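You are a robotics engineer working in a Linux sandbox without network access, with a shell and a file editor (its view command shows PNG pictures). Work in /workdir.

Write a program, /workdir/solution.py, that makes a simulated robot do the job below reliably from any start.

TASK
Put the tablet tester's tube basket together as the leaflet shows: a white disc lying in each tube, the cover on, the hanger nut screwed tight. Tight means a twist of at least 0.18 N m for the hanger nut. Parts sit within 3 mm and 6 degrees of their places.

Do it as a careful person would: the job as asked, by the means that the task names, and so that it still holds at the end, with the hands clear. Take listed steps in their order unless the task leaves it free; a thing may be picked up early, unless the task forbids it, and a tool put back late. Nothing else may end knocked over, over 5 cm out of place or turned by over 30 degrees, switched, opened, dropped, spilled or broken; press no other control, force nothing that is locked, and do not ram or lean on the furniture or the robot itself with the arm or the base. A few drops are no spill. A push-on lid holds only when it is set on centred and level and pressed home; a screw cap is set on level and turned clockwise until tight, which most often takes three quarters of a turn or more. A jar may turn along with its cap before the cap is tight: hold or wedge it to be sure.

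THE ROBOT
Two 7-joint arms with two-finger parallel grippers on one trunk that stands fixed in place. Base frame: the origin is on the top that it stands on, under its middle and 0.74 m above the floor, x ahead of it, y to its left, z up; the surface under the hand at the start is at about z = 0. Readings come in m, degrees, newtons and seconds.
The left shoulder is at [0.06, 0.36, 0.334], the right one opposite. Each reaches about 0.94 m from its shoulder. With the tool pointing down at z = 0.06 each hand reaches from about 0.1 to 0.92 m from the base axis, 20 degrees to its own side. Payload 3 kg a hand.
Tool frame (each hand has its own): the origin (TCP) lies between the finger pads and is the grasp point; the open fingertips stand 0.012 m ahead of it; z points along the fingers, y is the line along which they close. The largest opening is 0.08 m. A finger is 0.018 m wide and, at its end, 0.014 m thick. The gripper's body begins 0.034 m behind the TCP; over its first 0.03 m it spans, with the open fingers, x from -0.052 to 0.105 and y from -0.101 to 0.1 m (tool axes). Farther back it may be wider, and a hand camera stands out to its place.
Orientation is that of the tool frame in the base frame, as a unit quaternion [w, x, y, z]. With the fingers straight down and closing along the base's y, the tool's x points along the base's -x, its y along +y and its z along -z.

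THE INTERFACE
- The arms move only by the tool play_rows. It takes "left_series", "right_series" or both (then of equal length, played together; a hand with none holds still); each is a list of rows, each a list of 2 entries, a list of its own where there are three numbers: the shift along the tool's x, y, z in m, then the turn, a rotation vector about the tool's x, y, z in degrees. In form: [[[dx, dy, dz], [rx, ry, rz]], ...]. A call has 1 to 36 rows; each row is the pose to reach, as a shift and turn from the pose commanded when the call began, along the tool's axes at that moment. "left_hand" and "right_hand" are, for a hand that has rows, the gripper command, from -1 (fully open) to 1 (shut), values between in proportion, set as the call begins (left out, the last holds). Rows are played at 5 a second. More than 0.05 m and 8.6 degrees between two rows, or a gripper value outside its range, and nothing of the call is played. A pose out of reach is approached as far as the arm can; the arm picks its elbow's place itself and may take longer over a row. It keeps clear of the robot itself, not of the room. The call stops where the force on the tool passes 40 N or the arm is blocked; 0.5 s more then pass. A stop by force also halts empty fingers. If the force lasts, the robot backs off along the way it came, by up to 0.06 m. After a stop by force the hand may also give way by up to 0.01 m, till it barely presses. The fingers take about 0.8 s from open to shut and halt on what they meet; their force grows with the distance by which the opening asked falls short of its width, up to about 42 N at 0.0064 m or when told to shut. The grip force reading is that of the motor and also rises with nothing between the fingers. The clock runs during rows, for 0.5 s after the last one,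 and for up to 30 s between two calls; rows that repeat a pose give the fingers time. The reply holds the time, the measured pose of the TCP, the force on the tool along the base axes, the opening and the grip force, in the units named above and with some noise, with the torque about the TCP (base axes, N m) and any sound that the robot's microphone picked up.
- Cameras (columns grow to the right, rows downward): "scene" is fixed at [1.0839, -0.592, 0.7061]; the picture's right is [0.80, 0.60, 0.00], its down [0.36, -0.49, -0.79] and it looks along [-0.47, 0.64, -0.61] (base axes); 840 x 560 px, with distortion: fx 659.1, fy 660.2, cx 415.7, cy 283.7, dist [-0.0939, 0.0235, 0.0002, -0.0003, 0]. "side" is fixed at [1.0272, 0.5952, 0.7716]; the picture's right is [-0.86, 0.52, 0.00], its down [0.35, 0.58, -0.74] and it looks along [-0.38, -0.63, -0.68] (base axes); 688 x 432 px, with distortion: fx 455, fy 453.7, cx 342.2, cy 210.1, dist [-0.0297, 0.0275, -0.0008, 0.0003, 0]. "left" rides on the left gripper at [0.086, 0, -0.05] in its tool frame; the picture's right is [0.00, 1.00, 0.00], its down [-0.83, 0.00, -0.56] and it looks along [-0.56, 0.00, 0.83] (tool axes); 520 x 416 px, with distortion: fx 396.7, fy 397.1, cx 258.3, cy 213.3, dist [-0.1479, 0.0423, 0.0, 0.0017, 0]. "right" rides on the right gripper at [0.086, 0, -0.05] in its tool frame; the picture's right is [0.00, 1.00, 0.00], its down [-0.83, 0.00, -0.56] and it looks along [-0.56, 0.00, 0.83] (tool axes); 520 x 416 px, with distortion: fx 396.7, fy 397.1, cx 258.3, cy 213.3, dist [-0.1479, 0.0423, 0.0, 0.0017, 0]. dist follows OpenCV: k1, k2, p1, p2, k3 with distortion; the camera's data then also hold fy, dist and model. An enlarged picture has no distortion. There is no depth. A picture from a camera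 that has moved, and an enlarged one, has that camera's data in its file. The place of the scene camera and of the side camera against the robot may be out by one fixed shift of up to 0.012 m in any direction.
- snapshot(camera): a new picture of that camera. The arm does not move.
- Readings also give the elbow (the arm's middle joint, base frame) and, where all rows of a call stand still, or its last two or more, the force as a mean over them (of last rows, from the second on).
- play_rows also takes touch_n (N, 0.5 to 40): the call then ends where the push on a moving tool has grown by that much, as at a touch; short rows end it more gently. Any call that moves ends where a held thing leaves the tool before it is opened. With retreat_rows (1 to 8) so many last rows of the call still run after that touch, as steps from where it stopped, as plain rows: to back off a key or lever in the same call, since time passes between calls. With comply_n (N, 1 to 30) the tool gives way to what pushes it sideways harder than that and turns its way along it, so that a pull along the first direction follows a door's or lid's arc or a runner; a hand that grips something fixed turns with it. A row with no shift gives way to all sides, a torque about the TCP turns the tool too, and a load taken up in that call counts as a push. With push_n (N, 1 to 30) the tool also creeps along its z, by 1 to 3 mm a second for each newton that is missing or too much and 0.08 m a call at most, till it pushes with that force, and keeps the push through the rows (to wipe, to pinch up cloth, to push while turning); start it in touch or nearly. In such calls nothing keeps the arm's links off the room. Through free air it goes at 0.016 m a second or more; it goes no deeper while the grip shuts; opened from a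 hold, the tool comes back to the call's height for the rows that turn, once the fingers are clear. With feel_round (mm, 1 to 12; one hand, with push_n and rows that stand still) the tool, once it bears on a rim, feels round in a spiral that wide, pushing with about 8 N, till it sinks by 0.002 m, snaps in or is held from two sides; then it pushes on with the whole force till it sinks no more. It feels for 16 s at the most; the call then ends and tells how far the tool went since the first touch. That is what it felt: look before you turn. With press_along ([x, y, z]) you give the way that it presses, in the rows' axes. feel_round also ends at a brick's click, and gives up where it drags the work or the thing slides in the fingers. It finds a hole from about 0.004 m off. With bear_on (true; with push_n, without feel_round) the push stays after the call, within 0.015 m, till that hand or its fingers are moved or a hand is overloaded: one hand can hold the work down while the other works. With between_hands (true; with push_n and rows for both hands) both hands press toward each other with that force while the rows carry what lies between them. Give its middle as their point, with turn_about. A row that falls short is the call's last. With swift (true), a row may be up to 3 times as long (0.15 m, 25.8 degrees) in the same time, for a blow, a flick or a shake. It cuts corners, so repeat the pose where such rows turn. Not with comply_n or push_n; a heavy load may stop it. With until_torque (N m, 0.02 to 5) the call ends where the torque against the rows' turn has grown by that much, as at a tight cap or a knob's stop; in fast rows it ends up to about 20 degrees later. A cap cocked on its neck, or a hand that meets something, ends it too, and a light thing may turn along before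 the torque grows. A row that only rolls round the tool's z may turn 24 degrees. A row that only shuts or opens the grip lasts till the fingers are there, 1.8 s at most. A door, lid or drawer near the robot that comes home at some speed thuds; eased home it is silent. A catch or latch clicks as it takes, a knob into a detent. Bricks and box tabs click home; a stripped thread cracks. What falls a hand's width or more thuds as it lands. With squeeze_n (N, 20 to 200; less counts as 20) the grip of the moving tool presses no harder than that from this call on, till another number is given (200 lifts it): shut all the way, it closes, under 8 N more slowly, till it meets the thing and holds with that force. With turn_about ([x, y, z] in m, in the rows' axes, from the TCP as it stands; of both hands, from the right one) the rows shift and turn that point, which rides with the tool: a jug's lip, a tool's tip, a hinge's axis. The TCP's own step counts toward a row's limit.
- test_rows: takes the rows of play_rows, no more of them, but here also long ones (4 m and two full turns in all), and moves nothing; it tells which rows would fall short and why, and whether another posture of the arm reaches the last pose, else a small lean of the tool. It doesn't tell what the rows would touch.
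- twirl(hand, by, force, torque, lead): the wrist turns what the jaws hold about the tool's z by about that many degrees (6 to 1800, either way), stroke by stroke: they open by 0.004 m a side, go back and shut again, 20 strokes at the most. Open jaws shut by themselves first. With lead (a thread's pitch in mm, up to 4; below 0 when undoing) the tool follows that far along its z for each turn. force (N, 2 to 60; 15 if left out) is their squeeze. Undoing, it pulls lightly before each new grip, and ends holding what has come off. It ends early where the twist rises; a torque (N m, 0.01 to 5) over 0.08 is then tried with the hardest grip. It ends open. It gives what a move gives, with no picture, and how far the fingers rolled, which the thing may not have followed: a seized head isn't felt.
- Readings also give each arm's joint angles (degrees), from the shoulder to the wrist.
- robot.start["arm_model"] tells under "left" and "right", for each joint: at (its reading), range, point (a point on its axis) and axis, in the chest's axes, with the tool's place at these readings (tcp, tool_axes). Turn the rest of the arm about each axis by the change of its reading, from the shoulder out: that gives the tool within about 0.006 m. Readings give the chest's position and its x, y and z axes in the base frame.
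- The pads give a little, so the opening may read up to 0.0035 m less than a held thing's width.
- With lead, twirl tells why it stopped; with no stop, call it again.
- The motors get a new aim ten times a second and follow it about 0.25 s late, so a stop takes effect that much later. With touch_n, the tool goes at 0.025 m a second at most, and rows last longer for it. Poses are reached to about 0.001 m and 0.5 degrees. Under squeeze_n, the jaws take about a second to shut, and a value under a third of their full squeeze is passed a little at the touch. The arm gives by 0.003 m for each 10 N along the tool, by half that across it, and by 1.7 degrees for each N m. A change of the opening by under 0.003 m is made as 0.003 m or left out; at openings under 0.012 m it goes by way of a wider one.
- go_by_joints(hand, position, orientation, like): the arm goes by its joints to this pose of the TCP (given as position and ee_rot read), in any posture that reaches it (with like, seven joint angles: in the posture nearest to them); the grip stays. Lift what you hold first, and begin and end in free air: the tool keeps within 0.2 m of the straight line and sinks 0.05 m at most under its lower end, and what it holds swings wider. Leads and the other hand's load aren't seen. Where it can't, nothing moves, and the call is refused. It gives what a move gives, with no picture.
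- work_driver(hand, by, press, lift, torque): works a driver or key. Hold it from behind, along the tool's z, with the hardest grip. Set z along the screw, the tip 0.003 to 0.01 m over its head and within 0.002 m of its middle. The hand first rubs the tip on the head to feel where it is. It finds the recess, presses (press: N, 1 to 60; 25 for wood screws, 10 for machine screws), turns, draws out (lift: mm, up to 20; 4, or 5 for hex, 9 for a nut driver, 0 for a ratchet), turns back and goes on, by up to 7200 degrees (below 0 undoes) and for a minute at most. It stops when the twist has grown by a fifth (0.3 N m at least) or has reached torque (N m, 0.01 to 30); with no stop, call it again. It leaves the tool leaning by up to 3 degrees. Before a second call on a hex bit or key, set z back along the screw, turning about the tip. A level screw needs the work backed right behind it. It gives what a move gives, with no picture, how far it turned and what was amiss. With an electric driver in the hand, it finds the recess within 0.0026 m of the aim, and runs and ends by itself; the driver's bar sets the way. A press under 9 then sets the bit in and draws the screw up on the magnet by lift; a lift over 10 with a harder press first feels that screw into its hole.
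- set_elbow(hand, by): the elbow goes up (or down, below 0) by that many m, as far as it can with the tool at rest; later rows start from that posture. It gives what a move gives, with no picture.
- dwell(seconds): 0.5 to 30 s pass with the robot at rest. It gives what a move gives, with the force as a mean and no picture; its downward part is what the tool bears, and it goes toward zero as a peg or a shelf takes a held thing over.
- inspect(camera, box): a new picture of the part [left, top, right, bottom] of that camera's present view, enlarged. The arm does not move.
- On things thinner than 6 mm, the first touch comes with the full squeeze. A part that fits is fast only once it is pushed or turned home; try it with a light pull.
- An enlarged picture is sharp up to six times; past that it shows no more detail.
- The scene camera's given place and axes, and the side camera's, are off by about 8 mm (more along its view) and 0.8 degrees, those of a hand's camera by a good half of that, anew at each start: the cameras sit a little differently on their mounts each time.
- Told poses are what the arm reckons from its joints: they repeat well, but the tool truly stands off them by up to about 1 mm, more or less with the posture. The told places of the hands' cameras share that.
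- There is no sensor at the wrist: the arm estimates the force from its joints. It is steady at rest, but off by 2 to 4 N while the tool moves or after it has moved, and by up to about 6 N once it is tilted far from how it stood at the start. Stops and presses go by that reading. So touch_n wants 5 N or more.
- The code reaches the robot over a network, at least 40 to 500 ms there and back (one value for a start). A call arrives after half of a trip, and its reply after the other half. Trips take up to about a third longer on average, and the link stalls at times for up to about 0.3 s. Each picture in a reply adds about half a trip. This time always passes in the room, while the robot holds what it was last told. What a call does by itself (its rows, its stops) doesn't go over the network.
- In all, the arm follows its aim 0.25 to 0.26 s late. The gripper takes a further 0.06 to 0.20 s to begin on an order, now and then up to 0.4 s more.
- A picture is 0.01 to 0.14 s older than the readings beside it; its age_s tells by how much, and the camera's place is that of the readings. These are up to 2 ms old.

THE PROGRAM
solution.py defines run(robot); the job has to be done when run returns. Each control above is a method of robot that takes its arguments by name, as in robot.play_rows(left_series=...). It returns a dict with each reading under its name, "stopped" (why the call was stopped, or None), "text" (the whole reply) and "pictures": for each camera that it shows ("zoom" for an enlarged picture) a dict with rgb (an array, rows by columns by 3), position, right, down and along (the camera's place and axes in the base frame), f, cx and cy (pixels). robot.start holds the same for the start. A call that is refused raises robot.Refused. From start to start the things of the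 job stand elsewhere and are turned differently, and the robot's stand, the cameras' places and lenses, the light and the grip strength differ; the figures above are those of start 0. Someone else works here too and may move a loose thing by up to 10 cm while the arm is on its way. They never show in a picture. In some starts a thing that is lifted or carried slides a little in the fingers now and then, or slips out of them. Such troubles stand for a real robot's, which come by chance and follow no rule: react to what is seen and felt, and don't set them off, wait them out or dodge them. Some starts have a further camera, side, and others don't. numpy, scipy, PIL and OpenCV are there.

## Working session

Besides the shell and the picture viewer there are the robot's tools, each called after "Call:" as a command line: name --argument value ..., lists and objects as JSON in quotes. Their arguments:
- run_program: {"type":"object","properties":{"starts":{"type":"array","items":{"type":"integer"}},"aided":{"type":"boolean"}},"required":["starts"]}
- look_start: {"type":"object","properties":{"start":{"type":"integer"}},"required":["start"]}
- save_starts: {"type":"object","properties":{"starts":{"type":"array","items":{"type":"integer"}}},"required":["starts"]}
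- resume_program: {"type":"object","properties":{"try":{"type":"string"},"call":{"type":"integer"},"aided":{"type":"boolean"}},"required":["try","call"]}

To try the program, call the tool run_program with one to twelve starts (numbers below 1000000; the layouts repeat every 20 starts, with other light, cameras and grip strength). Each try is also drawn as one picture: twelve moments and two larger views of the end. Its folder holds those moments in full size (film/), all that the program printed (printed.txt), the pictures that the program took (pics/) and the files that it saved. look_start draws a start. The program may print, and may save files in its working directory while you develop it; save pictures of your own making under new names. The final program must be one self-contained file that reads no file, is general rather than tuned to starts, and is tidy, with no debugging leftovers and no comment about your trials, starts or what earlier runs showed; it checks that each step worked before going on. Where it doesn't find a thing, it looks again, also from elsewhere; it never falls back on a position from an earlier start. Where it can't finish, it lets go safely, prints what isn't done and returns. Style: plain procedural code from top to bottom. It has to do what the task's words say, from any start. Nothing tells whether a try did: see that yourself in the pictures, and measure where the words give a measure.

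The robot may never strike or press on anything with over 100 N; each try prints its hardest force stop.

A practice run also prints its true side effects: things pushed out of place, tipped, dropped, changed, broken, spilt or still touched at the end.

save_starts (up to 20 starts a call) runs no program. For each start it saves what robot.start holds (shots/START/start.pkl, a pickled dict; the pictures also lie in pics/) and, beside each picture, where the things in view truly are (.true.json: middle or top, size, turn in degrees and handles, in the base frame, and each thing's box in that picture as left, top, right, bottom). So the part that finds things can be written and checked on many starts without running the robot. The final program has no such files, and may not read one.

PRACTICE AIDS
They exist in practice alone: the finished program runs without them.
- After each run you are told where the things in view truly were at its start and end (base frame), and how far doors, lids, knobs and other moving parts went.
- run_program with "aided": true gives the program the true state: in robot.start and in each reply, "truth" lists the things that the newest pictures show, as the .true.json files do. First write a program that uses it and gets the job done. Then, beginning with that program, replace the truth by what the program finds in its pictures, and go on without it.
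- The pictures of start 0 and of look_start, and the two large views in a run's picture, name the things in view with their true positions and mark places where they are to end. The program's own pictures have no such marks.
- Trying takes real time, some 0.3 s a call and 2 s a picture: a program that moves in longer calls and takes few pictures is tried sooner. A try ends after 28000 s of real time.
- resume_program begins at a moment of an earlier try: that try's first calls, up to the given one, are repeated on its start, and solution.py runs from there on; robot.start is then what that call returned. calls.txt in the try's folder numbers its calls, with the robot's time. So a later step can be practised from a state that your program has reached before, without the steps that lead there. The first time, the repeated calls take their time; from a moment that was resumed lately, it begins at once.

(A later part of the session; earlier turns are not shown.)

```bash
cd /workdir && cat src/00_head.py src/50_look.py src/90_run.py src/dev_tail.py src/resume_dev.py src/b1.txt rs.sh
```

```text
"""Put the disintegration tube basket together: spacer, guide plate, six tubes, six discs, cover, hanger nut.

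The hand cameras survey the table and are calibrated on the basket's base. Every part is measured by fitting the
edges of its model to enlarged pictures, once where it lies and once more in the fingers. Parts that lie or lean are
first stood upright on the mat. Lengths are in metres and angles in degrees unless a name says otherwise.
"""
import cv2
import numpy as np
from scipy import ndimage
from scipy.spatial.transform import Rotation

MM = 0.001
UP = np.array([0.0, 0.0, 1.0])
HANDS = ("left", "right")
SIDE = {"left": 1.0, "right": -1.0}
S = {}  # all that is known during one run


class Trouble(Exception):
    """A step went wrong in a way that a fresh look and another attempt may mend."""


# ---------------------------------------------------------------- geometry

def unit(v):
    v = np.asarray(v, float)
    return v / np.maximum(np.linalg.norm(v, axis=-1, keepdims=True), 1e-12)


def norm(v):
    return float(np.linalg.norm(v))


def heading(degrees):
    a = np.radians(degrees)
    return np.stack([np.cos(a), np.sin(a), 0.0 * a], axis=-1)


def bearing(v):
    return float(np.degrees(np.arctan2(v[1], v[0])))


def wrap(degrees, period=360.0):
    return (degrees + period / 2) % period - period / 2


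def angle_between(a, b):
    return float(np.degrees(np.arccos(np.clip(unit(a) @ unit(b), -1.0, 1.0))))


def turn(axis, degrees):
    return Rotation.from_rotvec(unit(axis) * np.radians(degrees)).as_matrix()


def swing(a, b):
    """The smallest rotation that takes direction a to direction b."""
    axis = np.cross(unit(a), unit(b))
    if norm(axis) < 1e-9:
        axis = np.cross(a, [0.6, 0.8, 0.0])
    return turn(axis, angle_between(a, b))


def frame(position, rotation=None):
    T = np.eye(4)
    T[:3, 3] = position
    if rotation is not None:
        T[:3, :3] = rotation
    return T


def invert(T):
    return frame(-T[:3, :3].T @ T[:3, 3], T[:3, :3].T)


def carry(T, points):
    return np.asarray(points, float) @ T[:3, :3].T + T[:3, 3]


def shifted(T, shift):
    return frame(T[:3, 3] + shift, T[:3, :3])


def nudged(T, step):
    """T shifted by step[:3] and turned about its own origin by the rotation vector step[3:] (radians)."""
    return frame(T[:3, 3] + step[:3], Rotation.from_rotvec(step[3:]).as_matrix() @ T[:3, :3])


def difference(T, T0):
    """The step that nudges T0 to T."""
    return np.r_[T[:3, 3] - T0[:3, 3], Rotation.from_matrix(T[:3, :3] @ T0[:3, :3].T).as_rotvec()]


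def tilt_of(T):
    return angle_between(T[:3, 2], UP)


# ---------------------------------------------------------------- looking

def snapshot(hand):
    return keep(make_view(hand, S["robot"].snapshot(camera=hand)["pictures"][hand]))


def look_at(hand, points, margin=8 * MM):
    """An enlarged picture that takes in these points."""
    whole = dict(S["whole view"][hand], told=S["tool"][hand] @ S["mount"][hand])
    size = np.array(whole["rgb"].shape[1::-1], float)
    pixels, depth = project(whole, np.reshape(points, (-1, 3)))
    pad = (margin * whole["focal"][0] / depth)[:, None]
    low, high = np.clip((pixels - pad).min(axis=0), 0, size), np.clip((pixels + pad).max(axis=0), 0, size)
    half = size / 2 * np.clip(((high - low) / size).max(), 0.17, 1.0)
    middle = np.clip((low + high) / 2, half, size - half)
    reply = S["robot"].inspect(camera=hand, box=[int(edge) for edge in np.r_[middle - half, middle + half]])
    return keep(make_view(hand, reply["pictures"]["zoom"]))


def viewpoint(hand, place, yaw, pitch, distance, ahead=0.0):
    """The tool pose that has the place at a distance from the camera, so many degrees above the picture's middle."""
    camera = frame([0, 0, 0], posture(yaw, pitch)) @ S["mount"][hand]
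    sight = turn(camera[:3, 0], ahead) @ camera[:3, 2]
    return frame(place - distance * sight - camera[:3, 3], posture(yaw, pitch))


def clear_view(hand, tool, place, but=None):
    """Whether the hand can be at this pose and see the place from there."""
    eye = (tool @ S["mount"][hand])[:3, 3]
    sight = np.linspace(place + 0.025 * unit(eye - place), eye, 24)
    return (min(hand_room(tool, opening_of(hand), obstacles())) > 0.02 and arm_fits(hand, tool)
            and room_at(sight, obstacles(but, basket=but is not None), floor=False).min() > 8 * MM)


def views_round(hand, place, points, count, but=None, distance=0.24):
    """Enlarged pictures of the points from as many sides, well apart."""
    views, sights = [], []
    for _ in range(count):
        options = []
        for yaw in range(-180, 180, 20):
            for pitch in (0.0, 15.0, 30.0):
                tool = lifted(hand, viewpoint(hand, place, yaw, pitch, distance, 4.0), TRAVEL)
                sight = (tool @ S["mount"][hand])[:3, 3] - place
                apart = min([angle_between(sight, other) for other in sights] + [38.0])
                effort = abs(angles_of(hand, tool)[0] - angles_of(hand, S["tool"][hand])[0])
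                options.append((effort / 12 + pitch / 5 - apart, tool, sight))
        options.sort(key=lambda option: option[0])
        tool, sight = next(((tool, sight) for _, tool, sight in options if clear_view(hand, tool, place, but)), (None, None))
        if tool is None:
            raise Trouble(f"the {hand} hand finds nowhere to look from")
        travel(hand, tool)
        views.append(look_at(hand, points))
        sights.append(sight)
    return views


def survey_views(shift):
    """Pictures of the whole table from above, by each hand on its own side."""
    views = []
    for hand in sorted(HANDS, key=lambda hand: S["tool"][hand][1, 3] * SIDE[hand]):
        for x, y, pitch in ((0.43, 0.07, 34), (0.43, 0.23, 34), (0.43, 0.39, 34), (0.63, 0.39, 20), (0.62, 0.23, 20), (0.60, 0.07, 18)):
            eye = np.array([x + shift[0], (y + shift[1]) * SIDE[hand], 0.42])
            tool = frame(eye - posture(0.0, pitch) @ S["mount"][hand][:3, 3], posture(0.0, pitch))
            travel(hand, tool, **({} if S["held"][hand] else {hand + "_hand": -1.0}))
            views.append(snapshot(hand))
    return views


def calibrate(hand):
    """Learn how the hand's camera sits on its mount, from views of the base. Gives whether the base was there."""
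    points = carry(S["basket"], np.r_[56 * MM * heading(45.0 * np.arange(8)), [0.115 * UP]])
    middle = carry(S["basket"], 0.03 * UP)
    views = views_round(hand, middle, points, 4, distance=0.27)
    for yaw, pitch in ((0.0, 30.0), (0.0, 15.0)):
        tool = viewpoint(hand, middle, yaw, pitch, 0.38, -6.0)
        if clear_view(hand, tool, middle):
            travel(hand, tool)
            views.append(look_at(hand, points))
            break
    results, before = [], S["mount error"][hand]
    for spin in (0.0, 60.0):
        pose = resting("base", S["basket"][:3, 3]) @ frame([0, 0, 0], turn(UP, bearing(S["basket"][:3, 0]) + spin))
        S["mount error"][hand] = before
        pose, support = fit_mount(MODELS["base"], pose, views, 5 * MM, stiffness(0.02, 0.003, 0.15, 3.0))
        results.append((support, pose, S["mount error"][hand]))
    support, pose, error = max(results, key=lambda result: result[0])
    log("calibrate", hand, [r[0] for r in results], pose[:3, 3] * 1e3, bearing(pose[:3, 0]), difference(error, np.eye(4)) * [1e3, 1e3, 1e3, 57.3, 57.3, 57.3])  # dev
    S["mount error"][hand] = error if support > 0.68 else before
    if support > 0.68:
        S["basket"] = pose
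        S["calibrated"].add(hand)
    return support > 0.68


# ---------------------------------------------------------------- the job

MAX_MISHAPS = 6  # at one step
SURVEY_SHIFTS = ((0.0, 0.0), (0.03, 0.07), (-0.02, -0.05), (0.02, 0.12))


def begin(robot):
    """Take in what the robot tells at the start."""
    start = robot.start
    S.clear()
    S.update(robot=robot, tool={}, arm={}, mount={}, white={}, pegs=[], parts=[], fitted=[], mistaken=[], calibrated=set(), surveys=0,
             held=dict.fromkeys(HANDS), mat=(frame([0.58, 0.0, MAT_TOP]), np.array([0.2, 0.5])),
             leaflet=frame([0.38, 0.0, 0.0]))
    S["mount error"], S["whole view"] = {hand: np.eye(4) for hand in HANDS}, {}
    note(start)
    chest = frame(start["chest position"], np.transpose(start["chest axes"]))
    for hand in HANDS:
        model = start["arm_model"][hand]
        tool = chest @ frame(model["tcp"], Rotation.from_matrix(np.transpose(model["tool_axes"])).as_matrix())
        S["arm"][hand] = dict(at=np.array(model["at"]), point=carry(chest, model["point"]), tool=tool,
                              axis=unit(model["axis"]) @ chest[:3, :3].T)
        picture = start["pictures"][hand]
        S["mount"][hand] = invert(frame(S["tool"][hand][:3, 3], tool[:3, :3])) @ frame(picture["position"], axes_of(picture))
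        S["whole view"][hand] = make_view(hand, picture)
    S["aim"] = dict(S["tool"])


def still_loose(kind):
    """How many parts of a kind have yet to be found on the table."""
    in_hands = sum(held is not None and held["kind"] == kind for held in S["held"].values())
    return sum(step[0] == kind and step not in S["fitted"] for step in STEPS) - in_hands


def locate_basket(views):
    """Find the basket in the survey's pictures, and make sure of it from close by."""
    for pose in find_basket(views):
        S["basket"] = pose
        hands = sorted(HANDS, key=lambda hand: S["tool"][hand][1, 3] * SIDE[hand])
        if len(S["calibrated"]) < 2:
            if all(hand in S["calibrated"] or calibrate(hand) for hand in hands):
                return
        else:
            hand = next((hand for hand in hands_for(dict(pose=pose)) if not S["held"][hand]))
            close = views_round(hand, carry(pose, 0.06 * UP), basket_points(), 2, distance=0.27)
            poses = [pose @ frame([0, 0, 0], turn(UP, spin)) for spin in (0.0, 60.0)]
            S["basket"], support = best_fit(basket_model(), poses, close, 4 * MM, stiffness(6 * MM, MM, 0.1, 4.0), 0.35 * MM)
            log("basket again", support, S["basket"][:3, 3] * 1e3)  # dev
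            if support > 0.45:
                return
    raise Trouble("the basket's base is not to be found")


def survey():
    """Find the furniture, the basket and the loose parts. While some are missing or doubtful, look from other places too."""
    views = []
    for _ in range(2):
        shift = SURVEY_SHIFTS[S["surveys"] % len(SURVEY_SHIFTS)]
        S["surveys"] += 1
        fresh = survey_views(shift)
        for hand in HANDS:
            S["white"].setdefault(hand, table_colour([view for view in fresh if view["hand"] == hand]))
        for view in fresh:
            colour_layers(view)
        if not views:
            if len(S["calibrated"]) < 2:
                find_furniture(fresh)
            locate_basket(fresh)
        views += fresh
        find_furniture(views)
        counts = {kind: still_loose(kind) for kind in SEAT_HEIGHTS}
        S["parts"], S["pegs"] = find_loose(views, counts)
        log("pegs", len(S["pegs"]))  # dev
        for part in S["parts"]:  # dev
            log("found", part["kind"], part["support"], part["pose"][:3, 3] * 1e3, tilt_of(part["pose"]), against(part["kind"], part["pose"]))  # dev
        if sum(part["support"] > 0.45 for part in S["parts"]) == sum(counts.values()):
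            break


def choose(kind):
    """The part of a kind to take next: one that stands and can be got at, if there is one."""
    parts = sorted([part for part in S["parts"] if part["kind"] == kind],
                   key=lambda part: (not stands(part), -part["support"]))
    if not parts:
        raise Trouble(f"no {kind} is to be found")
    handy = [part for part in parts if any(grip_from_above(hand, part) for hand in hands_for(part))]
    return handy[0] if handy else next((part for part in parts if within_grasp(part)), parts[0])


def get_clear():
    """After a mishap: note what the hands still hold, and raise them."""
    for hand in HANDS:
        note(S["robot"].dwell(seconds=0.5))
        if S["held"][hand] and not grips(hand):
            S["held"][hand] = None
        if not S["held"][hand] and opening_of(hand) < 0.012:
            set_fingers(hand, 0.012)
        raised = lifted(hand, S["aim"][hand], TRAVEL)
        play(hand, path_between(hand, S["aim"][hand], raised, 0.4) + [raised])


def take_stock(kind):
    """After a mishap a part may have gone into a place of the basket all the same."""
    hand = next(hand for hand in hands_for(dict(pose=S["basket"])) if not S["held"][hand])
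    for step in STEPS:
        missing = sum(part["kind"] == kind and part["support"] > 0.5 for part in S["parts"]) < still_loose(kind)
        if missing and step[0] == kind and step not in S["fitted"] and is_home(*step, part_in_basket(hand, *step)):
            S["fitted"].append(step)


def work():
    """Take the steps in their order. After a mishap, look at everything afresh and try the step again."""
    mishaps, fresh_look = 0, not S["parts"]
    while len(S["fitted"]) < len(STEPS) and mishaps < MAX_MISHAPS:
        kind, number = next(step for step in STEPS if step not in S["fitted"])
        try:
            checkpoint()  # dev
            if mishaps:
                get_clear()
            if fresh_look:
                survey()
            if mishaps and kind != "nut":
                take_stock(kind)
            if (kind, number) not in S["fitted"]:
                hand = next((hand for hand in HANDS if S["held"][hand]), None)
                if hand and (mishaps > 1 or S["held"][hand]["kind"] != kind
                             or angle_between(S["held"][hand]["in hand"][:3, 2], -UP) > 8.0):
                    put_down(hand)
                    hand = None
                if kind == "plate" and not hand and mishaps < 3:
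                    clear_round_basket()
                put_in(hand or fetch(choose(kind)), kind, number)
                S["fitted"].append((kind, number))
            mishaps, fresh_look = 0, False
        except (Trouble, S["robot"].Refused) as trouble:
            print(f"At the {kind}: {trouble}.")
            log("TROUBLE", trouble)  # dev
            mishaps, fresh_look = mishaps + 1, True


def finish():
    """Put down what is still held, take both hands clear of the work and tell how far the job got."""
    for hand in HANDS:
        for tidy in (get_clear, lambda: S["held"][hand] and put_down(hand), lambda: park(hand)):
            try:
                tidy()
            except (Trouble, S["robot"].Refused) as trouble:
                print(f"While clearing away: {trouble}.")
    undone = [kind for kind, number in STEPS if (kind, number) not in S["fitted"]]
    print("Not done: " + ", ".join(undone) + "." if undone else "The basket is together and its nut is tight.")


def job():
    work()
    finish()


def run(robot):
    begin(robot)
    job()


# ---- development aids
import pickle, traceback, time
LOG = open("log.txt", "w")
VIEWS = []
def _fmt(a):
    if isinstance(a, (float, np.floating)): return "%.2f" % a
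    if isinstance(a, (np.ndarray, list, tuple)): return "[" + " ".join(_fmt(x) for x in a) + "]"
    return str(a)
def log(*a):
    LOG.write("%6.1f c%d v%d " % (S["now"]["t"], S.get("calls", 0), len(VIEWS) - 1) + " ".join(_fmt(x) for x in a) + "\n"); LOG.flush()
CHECKPOINTS = {}
def checkpoint():
    CHECKPOINTS[S.get("calls", 0)] = pickle.dumps({k: v for k, v in S.items() if k not in ("robot", "dev found", "survey", "whole view", "now")} | {"now": {k: v for k, v in S["now"].items() if k != "pictures"}})
    log("CHECKPOINT", S.get("calls", 0), "fitted", len(S["fitted"]))
def restore(robot, run, call):
    d = pickle.load(open("/workdir/runs/%s/data.pkl" % run, "rb"))
    S.clear(); S.update(pickle.loads(d["checkpoints"][call])); S["robot"] = robot; S["whole view"] = d["state"]["whole view"]
def keep(view):
    d = {k: v for k, v in view.items() if k != "rgb"}
    d["png"] = cv2.imencode(".png", view["rgb"])[1].tobytes(); d["truth"] = S.get("dev truth"); d["read"] = {k: v for k, v in S["now"].items() if k.startswith(view["hand"])}; d["t"] = S["now"]["t"]; d["fits"] = []; d["call"] = S.get("calls", 0)
    view["number"] = len(VIEWS); VIEWS.append(d)
    return view
def against(kind, pose):
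    """offset of the nearest true part from an estimate, mm"""
    T = [t for t in (S.get("dev truth") or []) if t["name"].endswith(kind)]
    if not T: return ""
    m = carry(pose, [0, 0, MODELS[kind]["height"] / 2]); t = min(T, key=lambda t: norm(m - t["centre"]))
    return "true-est " + _fmt((t["centre"] - m) * 1e3) + " true tilt %s" % t["tilt"]
_fit = fit
def fit(model, pose, views, reach, prior, screens=(), finest=0.35 * MM):
    out = _fit(model, pose, views, reach, prior, screens, finest)
    name = next((k for k, m in MODELS.items() if m is model), model)
    if "layers" not in views[0]:
        for v in views:
            if "number" in v: VIEWS[v["number"]]["fits"].append(dict(model=name, start=pose, pose=out[0], support=out[1], reach=reach, prior=prior, screens=list(screens), finest=finest, views=[w["number"] for w in views]))
    return out
class _Counting:
    def __init__(self, robot): self._r = robot; self.start = robot.start; self.Refused = robot.Refused
    def __getattr__(self, name):
        f = getattr(self._r, name)
        def call(**k):
            r = f(**k); S["calls"] = S.get("calls", 0) + 1
            if r.get("truth") is not None: S["dev truth"] = r["truth"]
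            if name not in ("snapshot", "inspect"):
                extra = [l for l in r["text"].split("\n") if not l.startswith(("t:", "left_", "right_", "chest", "left joints allow", "right joints allow"))]
                if extra: log("   reply", name, " / ".join(extra)[:600])
            return r
        return call
_run = run
def run(robot):
    t0 = time.process_time()
    try: _run(_Counting(robot))
    except Exception: print(traceback.format_exc()[-250:]); log(traceback.format_exc())
    finally:
        log("cpu", time.process_time() - t0)
        pickle.dump(dict(views=VIEWS, checkpoints=CHECKPOINTS, truth=robot.start.get("truth"), state={k: v for k, v in S.items() if k not in ("robot", "now", "dev found", "survey")}), open("data.pkl", "wb"))
def _run(robot):
    restore(robot, "017_start45", 411)
    hand = "right"
    screw_tight(hand)
    S["fitted"].append(("nut", 0))
    pose = part_in_basket(hand, "nut", 0)
    for t in (0.3, 0.2, 0.1, 0.05):
        move(hand, frame(S["aim"][hand][:3, 3], posture(199.0)), pace=1.3)
        r = play(hand, [S["aim"][hand] @ frame([0, 0, 0], turn(UP, a)) for a in range(0, 170, 12)], until_torque=t); log("free air", t, bool(r), 199 - angles_of(hand, S["tool"][hand])[0])
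    finish()
    hand = "right"
    screw_tight(hand)
    S["fitted"].append(("nut", 0))
    pose = part_in_basket(hand, "nut", 0)
    for t in (0.3, 0.2, 0.1, 0.05):
        move(hand, frame(S["aim"][hand][:3, 3], posture(199.0)), pace=1.3)
        r = play(hand, [S["aim"][hand] @ frame([0, 0, 0], turn(UP, a)) for a in range(0, 170, 12)], until_torque=t); log("free air", t, bool(r), 199 - angles_of(hand, S["tool"][hand])[0])
    finish()
#!/bin/bash
# rs.sh RUN CALL [body file]: build a solution that resumes from a checkpoint
cat > src/resume_dev.py <<EOT
def _run(robot):
    restore(robot, "$1", $2)
$( [ -n "$3" ] && cat $3 || echo "    job()" )
EOT
python3 build.py src/resume_dev.py
```

```bash
cd /workdir && cat src/60_handle.py
```

```text
# ---------------------------------------------------------------- taking parts up and standing them upright

# The width that the fingers close on, the height of the top of that stretch, and how far down it they reach.
GRIPS = {kind: np.array(sizes) * MM for kind, sizes in dict(
    spacer=(16.0, 36.0, 12.0), plate=(22.0, 20.0, 8.5), tube=(25.8, 77.5, 7.0), disc=(20.7, 9.5, 5.5),
    cover=(18.0, 14.5, 9.0), nut=(25.8, 14.0, 12.0)).items()}
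# The tilt at which a part may be let go and still comes to stand.
RIGHTS_ITSELF = {"tube": 1.0, "spacer": 6.0, "disc": 38.0, "nut": 26.0, "plate": 10.0, "cover": 10.0}
SQUEEZE, HARD_SQUEEZE = 25.0, 40.0


def other_end_up(kind, pose):
    return pose @ frame(MODELS[kind]["height"] * UP, turn([1, 0, 0], 180.0))


def measure(hand, part):
    """Find a part's pose exactly, from two sides."""
    kind, model, middle = part["kind"], MODELS[part["kind"]], middle_of(part["kind"], part["pose"])
    views = views_round(hand, middle, carry(part["pose"], part_points(kind)), 2, but=part)
    poses = [part["pose"]]
    if kind == "plate":
        poses.append(part["pose"] @ frame([0, 0, 0], turn(UP, 60.0)))
    else:
        poses += resting_poses(kind, middle)
    pose = best_fit(model, poses, views, 3.5 * MM, stiffness(5 * MM, 1.5 * MM, 8.0, 8.0), 0.45 * MM)[0]
    if pose[2, 2] < 0 and kind in ("disc", "spacer", "tube"):
        pose = other_end_up(kind, pose)
    if tilt_of(pose) < 4.0 and abs(pose[2, 3] - ground(pose[:3, 3])) < 2.5 * MM:
        pose = fit(model, level(pose, ground(pose[:3, 3])), views, 1.0 * MM, stiffness(3 * MM, 0.6 * MM, 0.1, 3.0))[0]
    support = np.mean([fit(model, pose, [view], 0.8 * MM, stiffness(0.6 * MM, 0.4 * MM, 0.5, 1.0))[1] for view in views])
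    log("measure", hand, kind, support, pose[:3, 3] * 1e3, "tilt", tilt_of(pose), "moved", (middle_of(kind, pose) - middle) * 1e3, against(kind, pose))  # dev
    if support < 0.6:
        S["mistaken"].append((kind, middle))
        raise Trouble(f"the {kind} is not where it was seen")
    part["pose"] = pose


def endwise(in_hand):
    """Whether the fingers close on a part's two ends."""
    return abs(in_hand[1, 2]) > 0.7


def width_of(kind, in_hand):
    return MODELS[kind]["height"] if endwise(in_hand) else GRIPS[kind][0]


def backed(tool, distance):
    return tool @ frame([0.0, 0.0, -distance])


def in_sight(hand, tool, part):
    """Whether the camera has a free view of a part from a little above this grip."""
    eye, middle = (backed(tool, 0.025) @ S["mount"][hand])[:3, 3], middle_of(part["kind"], part["pose"])
    sight = np.linspace(middle + 0.012 * unit(eye - middle), eye, 24)
    return room_at(sight, obstacles(but=part), floor=False).min() > 8 * MM


def grip_room(hand, part, tool):
    """The opening with which the fingers can reach round a part here, and a score for the room left; or None."""
    cylinders = obstacles(but=part)
    if part["kind"] in ("plate", "cover"):
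        cylinders.append((part["pose"], *bulk_of(part["kind"])[0]))
    for extra in (14 * MM, 8 * MM):
        opening = width_of(part["kind"], invert(tool) @ part["pose"]) + extra
        pads, rest = np.min([hand_room(backed(tool, back), opening, cylinders) for back in (0.0, 0.012, 0.03)], axis=0)
        if min(pads, rest) > 0:
            hover = backed(tool, 0.03)
            reached = arm_fits(hand, tool) and arm_fits(hand, hover) and arm_fits(hand, lifted(hand, hover, TRAVEL + 0.07))
            score = (min(pads, 3 * MM) * 3 + min(rest, 12 * MM) + extra / 2) / MM + 5.0 * in_sight(hand, tool, part)
            return (opening, score) if reached else None
    return None


def effort_to(hand, tool):
    """A small cost for turning the wrist far, or towards the end of its range."""
    yaw = angles_of(hand, tool)[0]
    middle = azimuth(hand, tool[:3, 3]) - 45.0 * SIDE[hand]
    return abs(yaw - angles_of(hand, S["tool"][hand])[0]) / 60 + (abs(yaw - middle) / 70) ** 2


def grip_from_above(hand, part):
    """The best grip along the part's axis, which serves to put it in its place: (tool pose, opening) or None."""
    _, top, depth = GRIPS[part["kind"]]
    pose, options = part["pose"], []
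    if tilt_of(pose) > 50.0:
        return None
    for yaw in range(-180, 180, 15):
        tool = frame(carry(pose, (top - depth + TIP) * UP), swing(UP, pose[:3, 2]) @ posture(yaw))
        room = grip_room(hand, part, tool)
        if room:
            options.append((effort_to(hand, tool) - room[1], tool, room[0]))
    return min(options, key=lambda option: option[0])[1:] if options else None


def set_down_pose(kind, in_hand, place, yaw, pitch, gap=0.0):
    """The tool pose at which a held part is over the place, with its lowest point so far above the mat."""
    turned = frame([0, 0, 0], posture(yaw, pitch)) @ in_hand
    lowest = carry(turned, part_points(kind))[:, 2].min()
    return frame(np.r_[place[:2] - middle_of(kind, turned)[:2], MAT_TOP + gap - lowest], posture(yaw, pitch))


def righting(kind, in_hand):
    """The pitch and the gap at which a part held from the side is best let go, and a cost for that; or None."""
    if endwise(in_hand):
        return None
    upright = -np.degrees(np.arctan2(-in_hand[0, 2], -in_hand[2, 2]))
    points, gaps = hand_points(GRIPS[kind][0] + 10 * MM)
    options = []
    for tilt in np.arange(0.0, RIGHTS_ITSELF[kind] + 0.1, 2.0):
        pitch = upright - np.sign(upright) * tilt
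        heights = carry(set_down_pose(kind, in_hand, np.zeros(3), 0.0, pitch), points)[:, 2]
        gap = max(0.0, (MAT_TOP + gaps + 0.3 * MM - heights).max())
        if abs(pitch) < 66.0 and gap < (3 * MM if kind == "disc" else 0.5 * MM):
            options.append((tilt / RIGHTS_ITSELF[kind] * 10 + 2 * gap / MM + max(0.0, abs(pitch) - 45) / 4, pitch, gap))
    return min(options) if options else None


def stands(part):
    return tilt_of(part["pose"]) <= 20.0


def approaches(part):
    """The ways to put the pads on a part: its pose, the tool's orientation, the height of a spot on the part's axis,
    and where that spot lies across and along the pads (mm)."""
    kind, pose = part["kind"], part["pose"]
    if stands(part):
        _, top, depth = GRIPS[kind]
        for yaw in range(-180, 180, 15):
            for pitch in (0, -15, 15, -24, 30, 42):
                yield pose, swing(UP, pose[:3, 2]) @ posture(yaw, pitch), top - depth, -5 * np.sign(pitch), TIP / MM
        return
    if kind in ("nut", "spacer", "disc") and tilt_of(pose) > 80.0:
        for yaw in bearing(pose[:3, 2]) + np.array([90.0, -90.0]):
            for pitch in (0, -15, 15, 30):
                yield pose, posture(yaw, pitch), MODELS[kind]["height"] / 2, 0, 7
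    heights = {"tube": (0.066, 0.058), "spacer": (0.028,), "disc": (4.75 * MM,), "nut": (7 * MM,)}.get(kind, ())
    for pose in [pose] + ([] if kind == "nut" else [other_end_up(kind, pose)]):
        for yaw in bearing(pose[:3, 2]) + np.array([0.0, 180.0]):
            for pitch in (-24, -16, -8, 0, 10, 20, 30, 38, 45):
                for height in heights:
                    for across, along in ((0, 4), (0, 7), (-4, 5), (4, 5), (-5, 8), (5, 8), (0, 9.5), (0, 11)):
                        yield pose, posture(yaw, pitch), height, across, along


def grips_to_move(hand, part):
    """Grips with which a part can be moved, best first: (tool pose, opening, pose in hand, righting or None)."""
    options = []
    for pose, rotation, height, across, along in approaches(part):
        tool = frame(carry(pose, height * UP) - rotation @ [across * MM, 0.0, along * MM], rotation)
        in_hand = invert(tool) @ pose
        room = grip_room(hand, part, tool) if in_hand[2, 2] < 0.2 or part["kind"] == "nut" else None
        if room:
            way, lean = righting(part["kind"], in_hand), abs(angles_of(hand, tool)[1])
            cost = (way[0] if way else 100 + lean + 30 * endwise(in_hand)) + stands(part) * lean / 3
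            cost += (abs(across) + along - room[1]) / 2
            options.append((cost + effort_to(hand, tool), (tool, room[0], in_hand, way)))
    return [grip for _, grip in sorted(options, key=lambda option: option[0])]


def from_basket(place):
    return np.linalg.norm(place[..., :2] - S["basket"][:2, 3], axis=-1)


def free_places(hand, but):
    """Places on the mat with room all round, the handiest first."""
    pose, half = S["mat"]
    places = carry(pose, [[x, y, 0.0] for x in np.arange(0.04 - half[0], half[0] - 0.035, 0.025)
                          for y in np.arange(0.04 - half[1], half[1] - 0.035, 0.03)])
    low = room_at(places + 5 * MM * UP, obstacles(but), floor=False)
    high = room_at(places + 0.06 * UP, obstacles(but), floor=False)
    cost = (np.linalg.norm(places[:, :2] - [0.56, 0.22 * SIDE[hand]], axis=1) - 3 * np.minimum(low, 0.05)
            - 2 * np.minimum(high, 0.11))
    return [places[k] for k in np.argsort(cost) if low[k] > 0.028 and from_basket(places[k]) > 0.15]


def plan_set_down(hand, part, in_hand, pitch, gap, then=lambda part: True):
    """A tool pose at which to let go of a part on a free place, or None. The part as it would be there has to
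    satisfy the test."""
    kind, cylinders = part["kind"], obstacles(but=part)
    open_hand = hand_points(width_of(kind, in_hand) + 12 * MM)[0][::2]
    for place in free_places(hand, part)[:40]:
        tools = [set_down_pose(kind, in_hand, place, yaw, pitch, gap) for yaw in range(-180, 180, 20)]
        for tool in sorted(tools, key=lambda tool: effort_to(hand, tool)):
            ways = (tool, backed(tool, 0.04), shifted(tool, 0.15 * UP))
            points = np.concatenate([carry(way, open_hand) for way in ways[:2]])
            if (room_at(points, cylinders, floor=False).min() > 12 * MM and all(arm_fits(hand, way) for way in ways)
                    and room_at(carry(tool @ in_hand, part_points(kind)), cylinders, floor=False).min() > 12 * MM
                    and then(dict(part, pose=tool @ in_hand))):
                return tool
    return None


def grips(hand):
    """Whether the fingers stand as wide as the part that they should hold."""
    held = S["held"][hand]
    return abs(opening_of(hand) - width_of(held["kind"], held["in hand"]) + 1.0 * MM) < 3.0 * MM


def check_grip(hand):
    if not grips(hand):
        raise Trouble(f"the {S['held'][hand]['kind']} is not in the fingers")


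def close_on(hand, kind, pose, squeeze=SQUEEZE):
    set_fingers(hand, 0.0, squeeze_n=squeeze)
    in_hand = invert(S["tool"][hand]) @ pose
    middle = carry(in_hand, MODELS[kind]["height"] / 2 * UP) if endwise(in_hand) else middle_of(kind, in_hand)
    in_hand[1, 3] -= middle[1]
    S["held"][hand] = {"kind": kind, "in hand": in_hand, "as gripped": in_hand, "pitch": angles_of(hand, S["tool"][hand])[1]}
    log("gripped", opening_of(hand) * 1e3, S["now"][hand + "_finger_force"], "in hand", in_hand[:3, 3] * 1e3, in_hand[:3, 2])  # dev
    check_grip(hand)


def take(hand, part, tool, opening):
    """Grip a part, after a last look from just above it, and lift it."""
    kind, pose = part["kind"], part["pose"]
    clear = TIP + 10 * MM - carry(invert(tool) @ pose, part_points(kind))[:, 2].min()
    back = float(np.clip(clear, 0.02, 0.045))
    travel(hand, backed(tool, back), **{hand + "_hand": 1.0 - opening / 0.04})
    view = look_at(hand, carry(pose, part_points(kind)))
    seen, support = fit(MODELS[kind], pose, [view], 2.5 * MM, stiffness(2 * MM, 0.3 * MM, 0.2, 1.0))
    shift = middle_of(kind, seen) - middle_of(kind, pose)
    log("take", hand, kind, support, "shift", shift * 1e3, "angles", angles_of(hand, tool), "open", opening * 1e3)  # dev
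    if support < 0.4 or norm(shift) > 4 * MM:
        if in_sight(hand, tool, part):
            raise Trouble(f"the {kind} is no longer where it was")
        seen, shift = pose, np.zeros(3)
    tool = shifted(tool, shift)
    if norm(shift) > 0.7 * MM:
        move(hand, backed(tool, back))
    move(hand, tool, pace=0.4, touch_n=8.0)
    S["parts"] = [other for other in S["parts"] if other is not part]
    close_on(hand, kind, seen)
    move(hand, shifted(S["aim"][hand], 0.03 * UP), pace=0.4)
    check_grip(hand)


def see_held(hand, view):
    """Find how the part now sits in the fingers. It may have slid along the pads, or swung between them."""
    check_grip(hand)
    held, tool = S["held"][hand], view["tool"]
    kind, expected = held["kind"], tool @ held["as gripped"]
    axes = np.kron(np.eye(2), tool[:3, :3])
    prior = axes @ np.diag(np.r_[1.0 * MM, 0.7 * MM, 1.0 * MM, np.radians([0.7, 1.5, 1.0])] ** -2) @ axes.T
    pose, support = fit(MODELS[kind], expected, [view], 2.0 * MM, prior)
    if support < 0.75 or norm(difference(pose, expected)[:3]) > 2.0 * MM:
        pivot = frame(6 * MM * UP)
        slides = [pivot @ frame([x * MM, 0.0, z * MM], turn([0, 1, 0], swung)) @ invert(pivot)
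                  for x in (-3, 0, 3) for z in (-2, 1, 4, 7) for swung in (0, -4, 4, -9, 9, -16, 16)]
        slid, backing = best_fit(MODELS[kind], [tool @ slide @ held["as gripped"] for slide in slides], [view],
                                 2.0 * MM, prior / 4, 0.35 * MM)
        log("slid?", kind, support, backing, (axes.T @ difference(slid, expected)) * [1e3, 1e3, 1e3, 57.3, 57.3, 57.3])  # dev
        if backing > support + 0.08:
            pose, support, held["as gripped"] = slid, backing, invert(tool) @ slid
    log("held", kind, support, "change", (axes.T @ difference(pose, expected)) * [1e3, 1e3, 1e3, 57.3, 57.3, 57.3])  # dev
    if support < 0.4:
        raise Trouble(f"the {kind} can't be made out in the fingers")
    held["in hand"] = invert(tool) @ pose


def held_points(hand):
    held = S["held"][hand]
    return carry(S["tool"][hand] @ held["in hand"], part_points(held["kind"]))


def let_go(hand, extra=10 * MM):
    """Open the fingers and draw them back."""
    set_fingers(hand, opening_of(hand) + extra)
    S["held"][hand] = None
    move(hand, backed(S["aim"][hand], 0.035), pace=0.4)


def set_down(hand, tool, gap):
    """Put the held part on the mat at this tool pose. Gives the pose in which it was let go."""
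    held = S["held"][hand]
    place, (yaw, pitch, _) = middle_of(held["kind"], tool @ held["in hand"]), angles_of(hand, tool)
    travel(hand, shifted(tool, 0.02 * UP))
    see_held(hand, look_at(hand, held_points(hand)))
    tool = set_down_pose(held["kind"], held["in hand"], place, yaw, pitch, gap)
    lower(hand, tool, 6.0)
    pose = S["tool"][hand] @ held["in hand"]
    let_go(hand)
    return pose


def stand_aside(hand, part):
    """Stand a part upright on a free place of the mat; or, where the hand can't get at it the right way for that, lay
    it down where it can. Gives whether it was moved."""
    kind, ways = part["kind"], grips_to_move(hand, part)
    for tool, opening, in_hand, way in [grip for grip in ways if grip[3]][:4] + [grip for grip in ways if not grip[3]][:2]:
        if way:
            pitch, gap, then = way[1], way[2], lambda there: True
        else:
            pitch, gap = angles_of(hand, tool)[1], 0.0
            then = lambda there: any(grip[3] for grip in grips_to_move(hand, there))
        S["parts"] = [other for other in S["parts"] if other is not part]
        down = plan_set_down(hand, part, in_hand, pitch, gap, then)
        S["parts"].append(part)
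        if down is not None:
            log("stand aside", hand, kind, len(ways), "way", way, "in hand", in_hand[:3, 3] * 1e3, "down", down[:3, 3] * 1e3, angles_of(hand, down))  # dev
            take(hand, part, tool, opening)
            pose = set_down(hand, down, gap)
            part["pose"] = resting(kind, middle_of(kind, pose)) if way else pose
            S["parts"].append(part)
            return True
    return False


def put_down(hand):
    """Get rid of what a hand holds: stand it on a free place of the mat."""
    held = S["held"][hand]
    part = dict(kind=held["kind"], support=1.0)
    way = righting(held["kind"], held["in hand"])
    pitch, gap = way[1:] if way else (held["pitch"], 0.0)
    tool = plan_set_down(hand, part, held["in hand"], pitch, gap)
    if tool is None:
        raise Trouble(f"there is nowhere to put the {held['kind']} down")
    S["parts"].append(dict(part, pose=set_down(hand, tool, gap)))


def hands_for(part):
    return HANDS if part["pose"][1, 3] > 0 else HANDS[::-1]


def within_grasp(part):
    """Whether a hand can get at a part as it lies."""
    return any(grip_from_above(hand, part) for hand in hands_for(part)) or any(
        grips_to_move(hand, part) for hand in hands_for(part))


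def set_aside(part):
    """Move a part, which has been measured, to a free place; or else a neighbour that keeps the hands from it."""
    if any(stand_aside(hand, part) for hand in hands_for(part)):
        return
    distance = lambda other: norm(middle_of(other["kind"], other["pose"]) - middle_of(part["kind"], part["pose"]))
    neighbours = sorted([other for other in S["parts"] if other is not part and distance(other) < 0.16], key=distance)
    helpful, parts = [], S["parts"]
    for other in neighbours:
        S["parts"] = [one for one in parts if one is not other]
        helpful.append(within_grasp(part))
    S["parts"] = [part]
    hopeless = not within_grasp(part)
    S["parts"] = parts
    for _, other in [] if hopeless else sorted(zip(helpful, neighbours), key=lambda pair: not pair[0]):
        if within_grasp(other):
            measure(hands_for(other)[0], other)
            if any(stand_aside(hand, other) for hand in hands_for(other)):
                return
    raise Trouble(f"no hand can get at the {part['kind']}")


def fetch(part):
    """Get a part into a hand, gripped along its axis. Gives the hand."""
    for _ in range(6):
        measure(hands_for(part)[0], part)
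        for hand in hands_for(part):
            grip = grip_from_above(hand, part)
            if grip:
                take(hand, part, *grip)
                return hand
        set_aside(part)
    raise Trouble(f"the {part['kind']} can't be taken up")


def hemmed_in(part):
    """Whether the basket, once it has its full height, may keep the hands from a part."""
    near = 0.19 if not stands(part) else 0.0 if part["kind"] in ("plate", "tube") else 0.11
    return part["kind"] != "plate" and from_basket(middle_of(part["kind"], part["pose"])) < near


def clear_round_basket():
    """Move away what lies too near the basket, while it is still low."""
    for _ in range(12):
        near = [part for part in S["parts"] if hemmed_in(part) and part["support"] > 0.5]
        part = next((part for part in near if within_grasp(part)), near[0] if near else None)
        if part is None:
            return
        measure(hands_for(part)[0], part)
        set_aside(part)
```

```bash
cd /workdir && ls runs/022_start45; tail -30 runs/022_start45/log.txt | cut -c1-330; tail -12 runs/022_start45/calls.txt | cut -c1-400
```

```text
calls.txt
data.pkl
film
film.png
log.txt
pics
printed.txt
solution.py
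 683.4 c413 v-1 stroke False 143.99 [580.10 -11.10 126.20] [-3.80 -3.20 18.80] -0.06 24.80
 694.7 c418 v0 basket 0.65 change [0.56 0.44 0.11 0.01 0.00 0.20]
 694.7 c418 v0 nut on post 0.97 -0.02 rise 5.35 true-est [-0.18 0.27 0.61] true tilt 0 true-est [-0.16 0.27 -0.04] true tilt 0 [8.00 -29.00] [0.60 0.20 1.10]
 697.3 c420 v0 gripped 25.20 44.10 in hand [0.66 -0.03 14.91] [-0.00 0.00 -1.00]
 702.5 c421 v0 stroke False 252.02 [581.20 -11.00 125.90] [-4.40 -2.30 19.80] -0.12 25.20
 713.5 c426 v1 basket 0.68 change [1.03 0.58 0.04 0.01 0.01 0.12]
 713.5 c426 v1 nut on post 0.97 0.85 rise 4.76 true-est [-0.58 0.12 0.16] true tilt 0 true-est [-0.64 0.13 -0.08] true tilt 0 [8.00 78.00] [0.10 -0.60 -0.50]
 715.9 c428 v1 gripped 24.40 43.60 in hand [0.92 0.00 13.96] [0.00 -0.00 -1.00]
 721.5 c429 v1 stroke False 263.98 [581.60 -11.20 124.80] [-5.00 -5.60 21.60] 0.00 24.40
 732.7 c434 v2 basket 0.69 change [1.44 0.46 -0.14 -0.00 0.02 0.23]
 732.7 c434 v2 nut on post 0.94 0.07 rise 3.98 true-est [0.08 0.16 0.09] true tilt 0 true-est [-0.06 0.23 0.06] true tilt 0 [8.00 173.00] [-0.50 -0.40 0.50]
 735.3 c436 v2 gripped 25.20 44.10 in hand [2.17 0.01 14.08] [-0.00 -0.00 -1.00]
 743.9 c437 v2 stroke False 263.92 [582.30 -12.40 123.90] [-1.20 -5.40 18.60] -0.13 24.80
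 747.6 c440 v2 Traceback (most recent call last):
  File "solution.py", line 2000, in run
    try: _run(_Counting(robot))
         ~~~~^^^^^^^^^^^^^^^^^^
  File "solution.py", line 2009, in _run
    screw_tight(hand)
    ~~~~~~~~~~~^^^^^^
  File "solution.py", line 1777, in screw_tight
    rise = grip_nut_anew(hand, axis, first)
  File "solution.py", line 1755, in grip_nut_anew
    move(hand, frame(over_nut(4 * MM)[:3, 3], S["aim"][hand][:3, :3]))
    ~~~~^^^^^^^^^^^^^^^^^^^^^^^^^^^^^^^^^^^^^^^^^^^^^^^^^^^^^^^^^^^^^^
  File "solution.py", line 963, in move
    raise Trouble(f"the {hand} arm {'was stopped' if stopped else 'fell short'} on its way")
<run_path>.Trouble: the right arm fell short on its way

 747.6 c440 v2 cpu 0.67
429 721.5 s play_rows
430 722.6 s play_rows
431 724.2 s play_rows
432 725.2 s play_rows
433 732.7 s play_rows
434 732.8 s inspect
435 733.9 s play_rows
436 735.3 s play_rows
437 743.9 s play_rows
438 745.0 s play_rows
439 746.6 s play_rows
440 747.6 s play_rows
```

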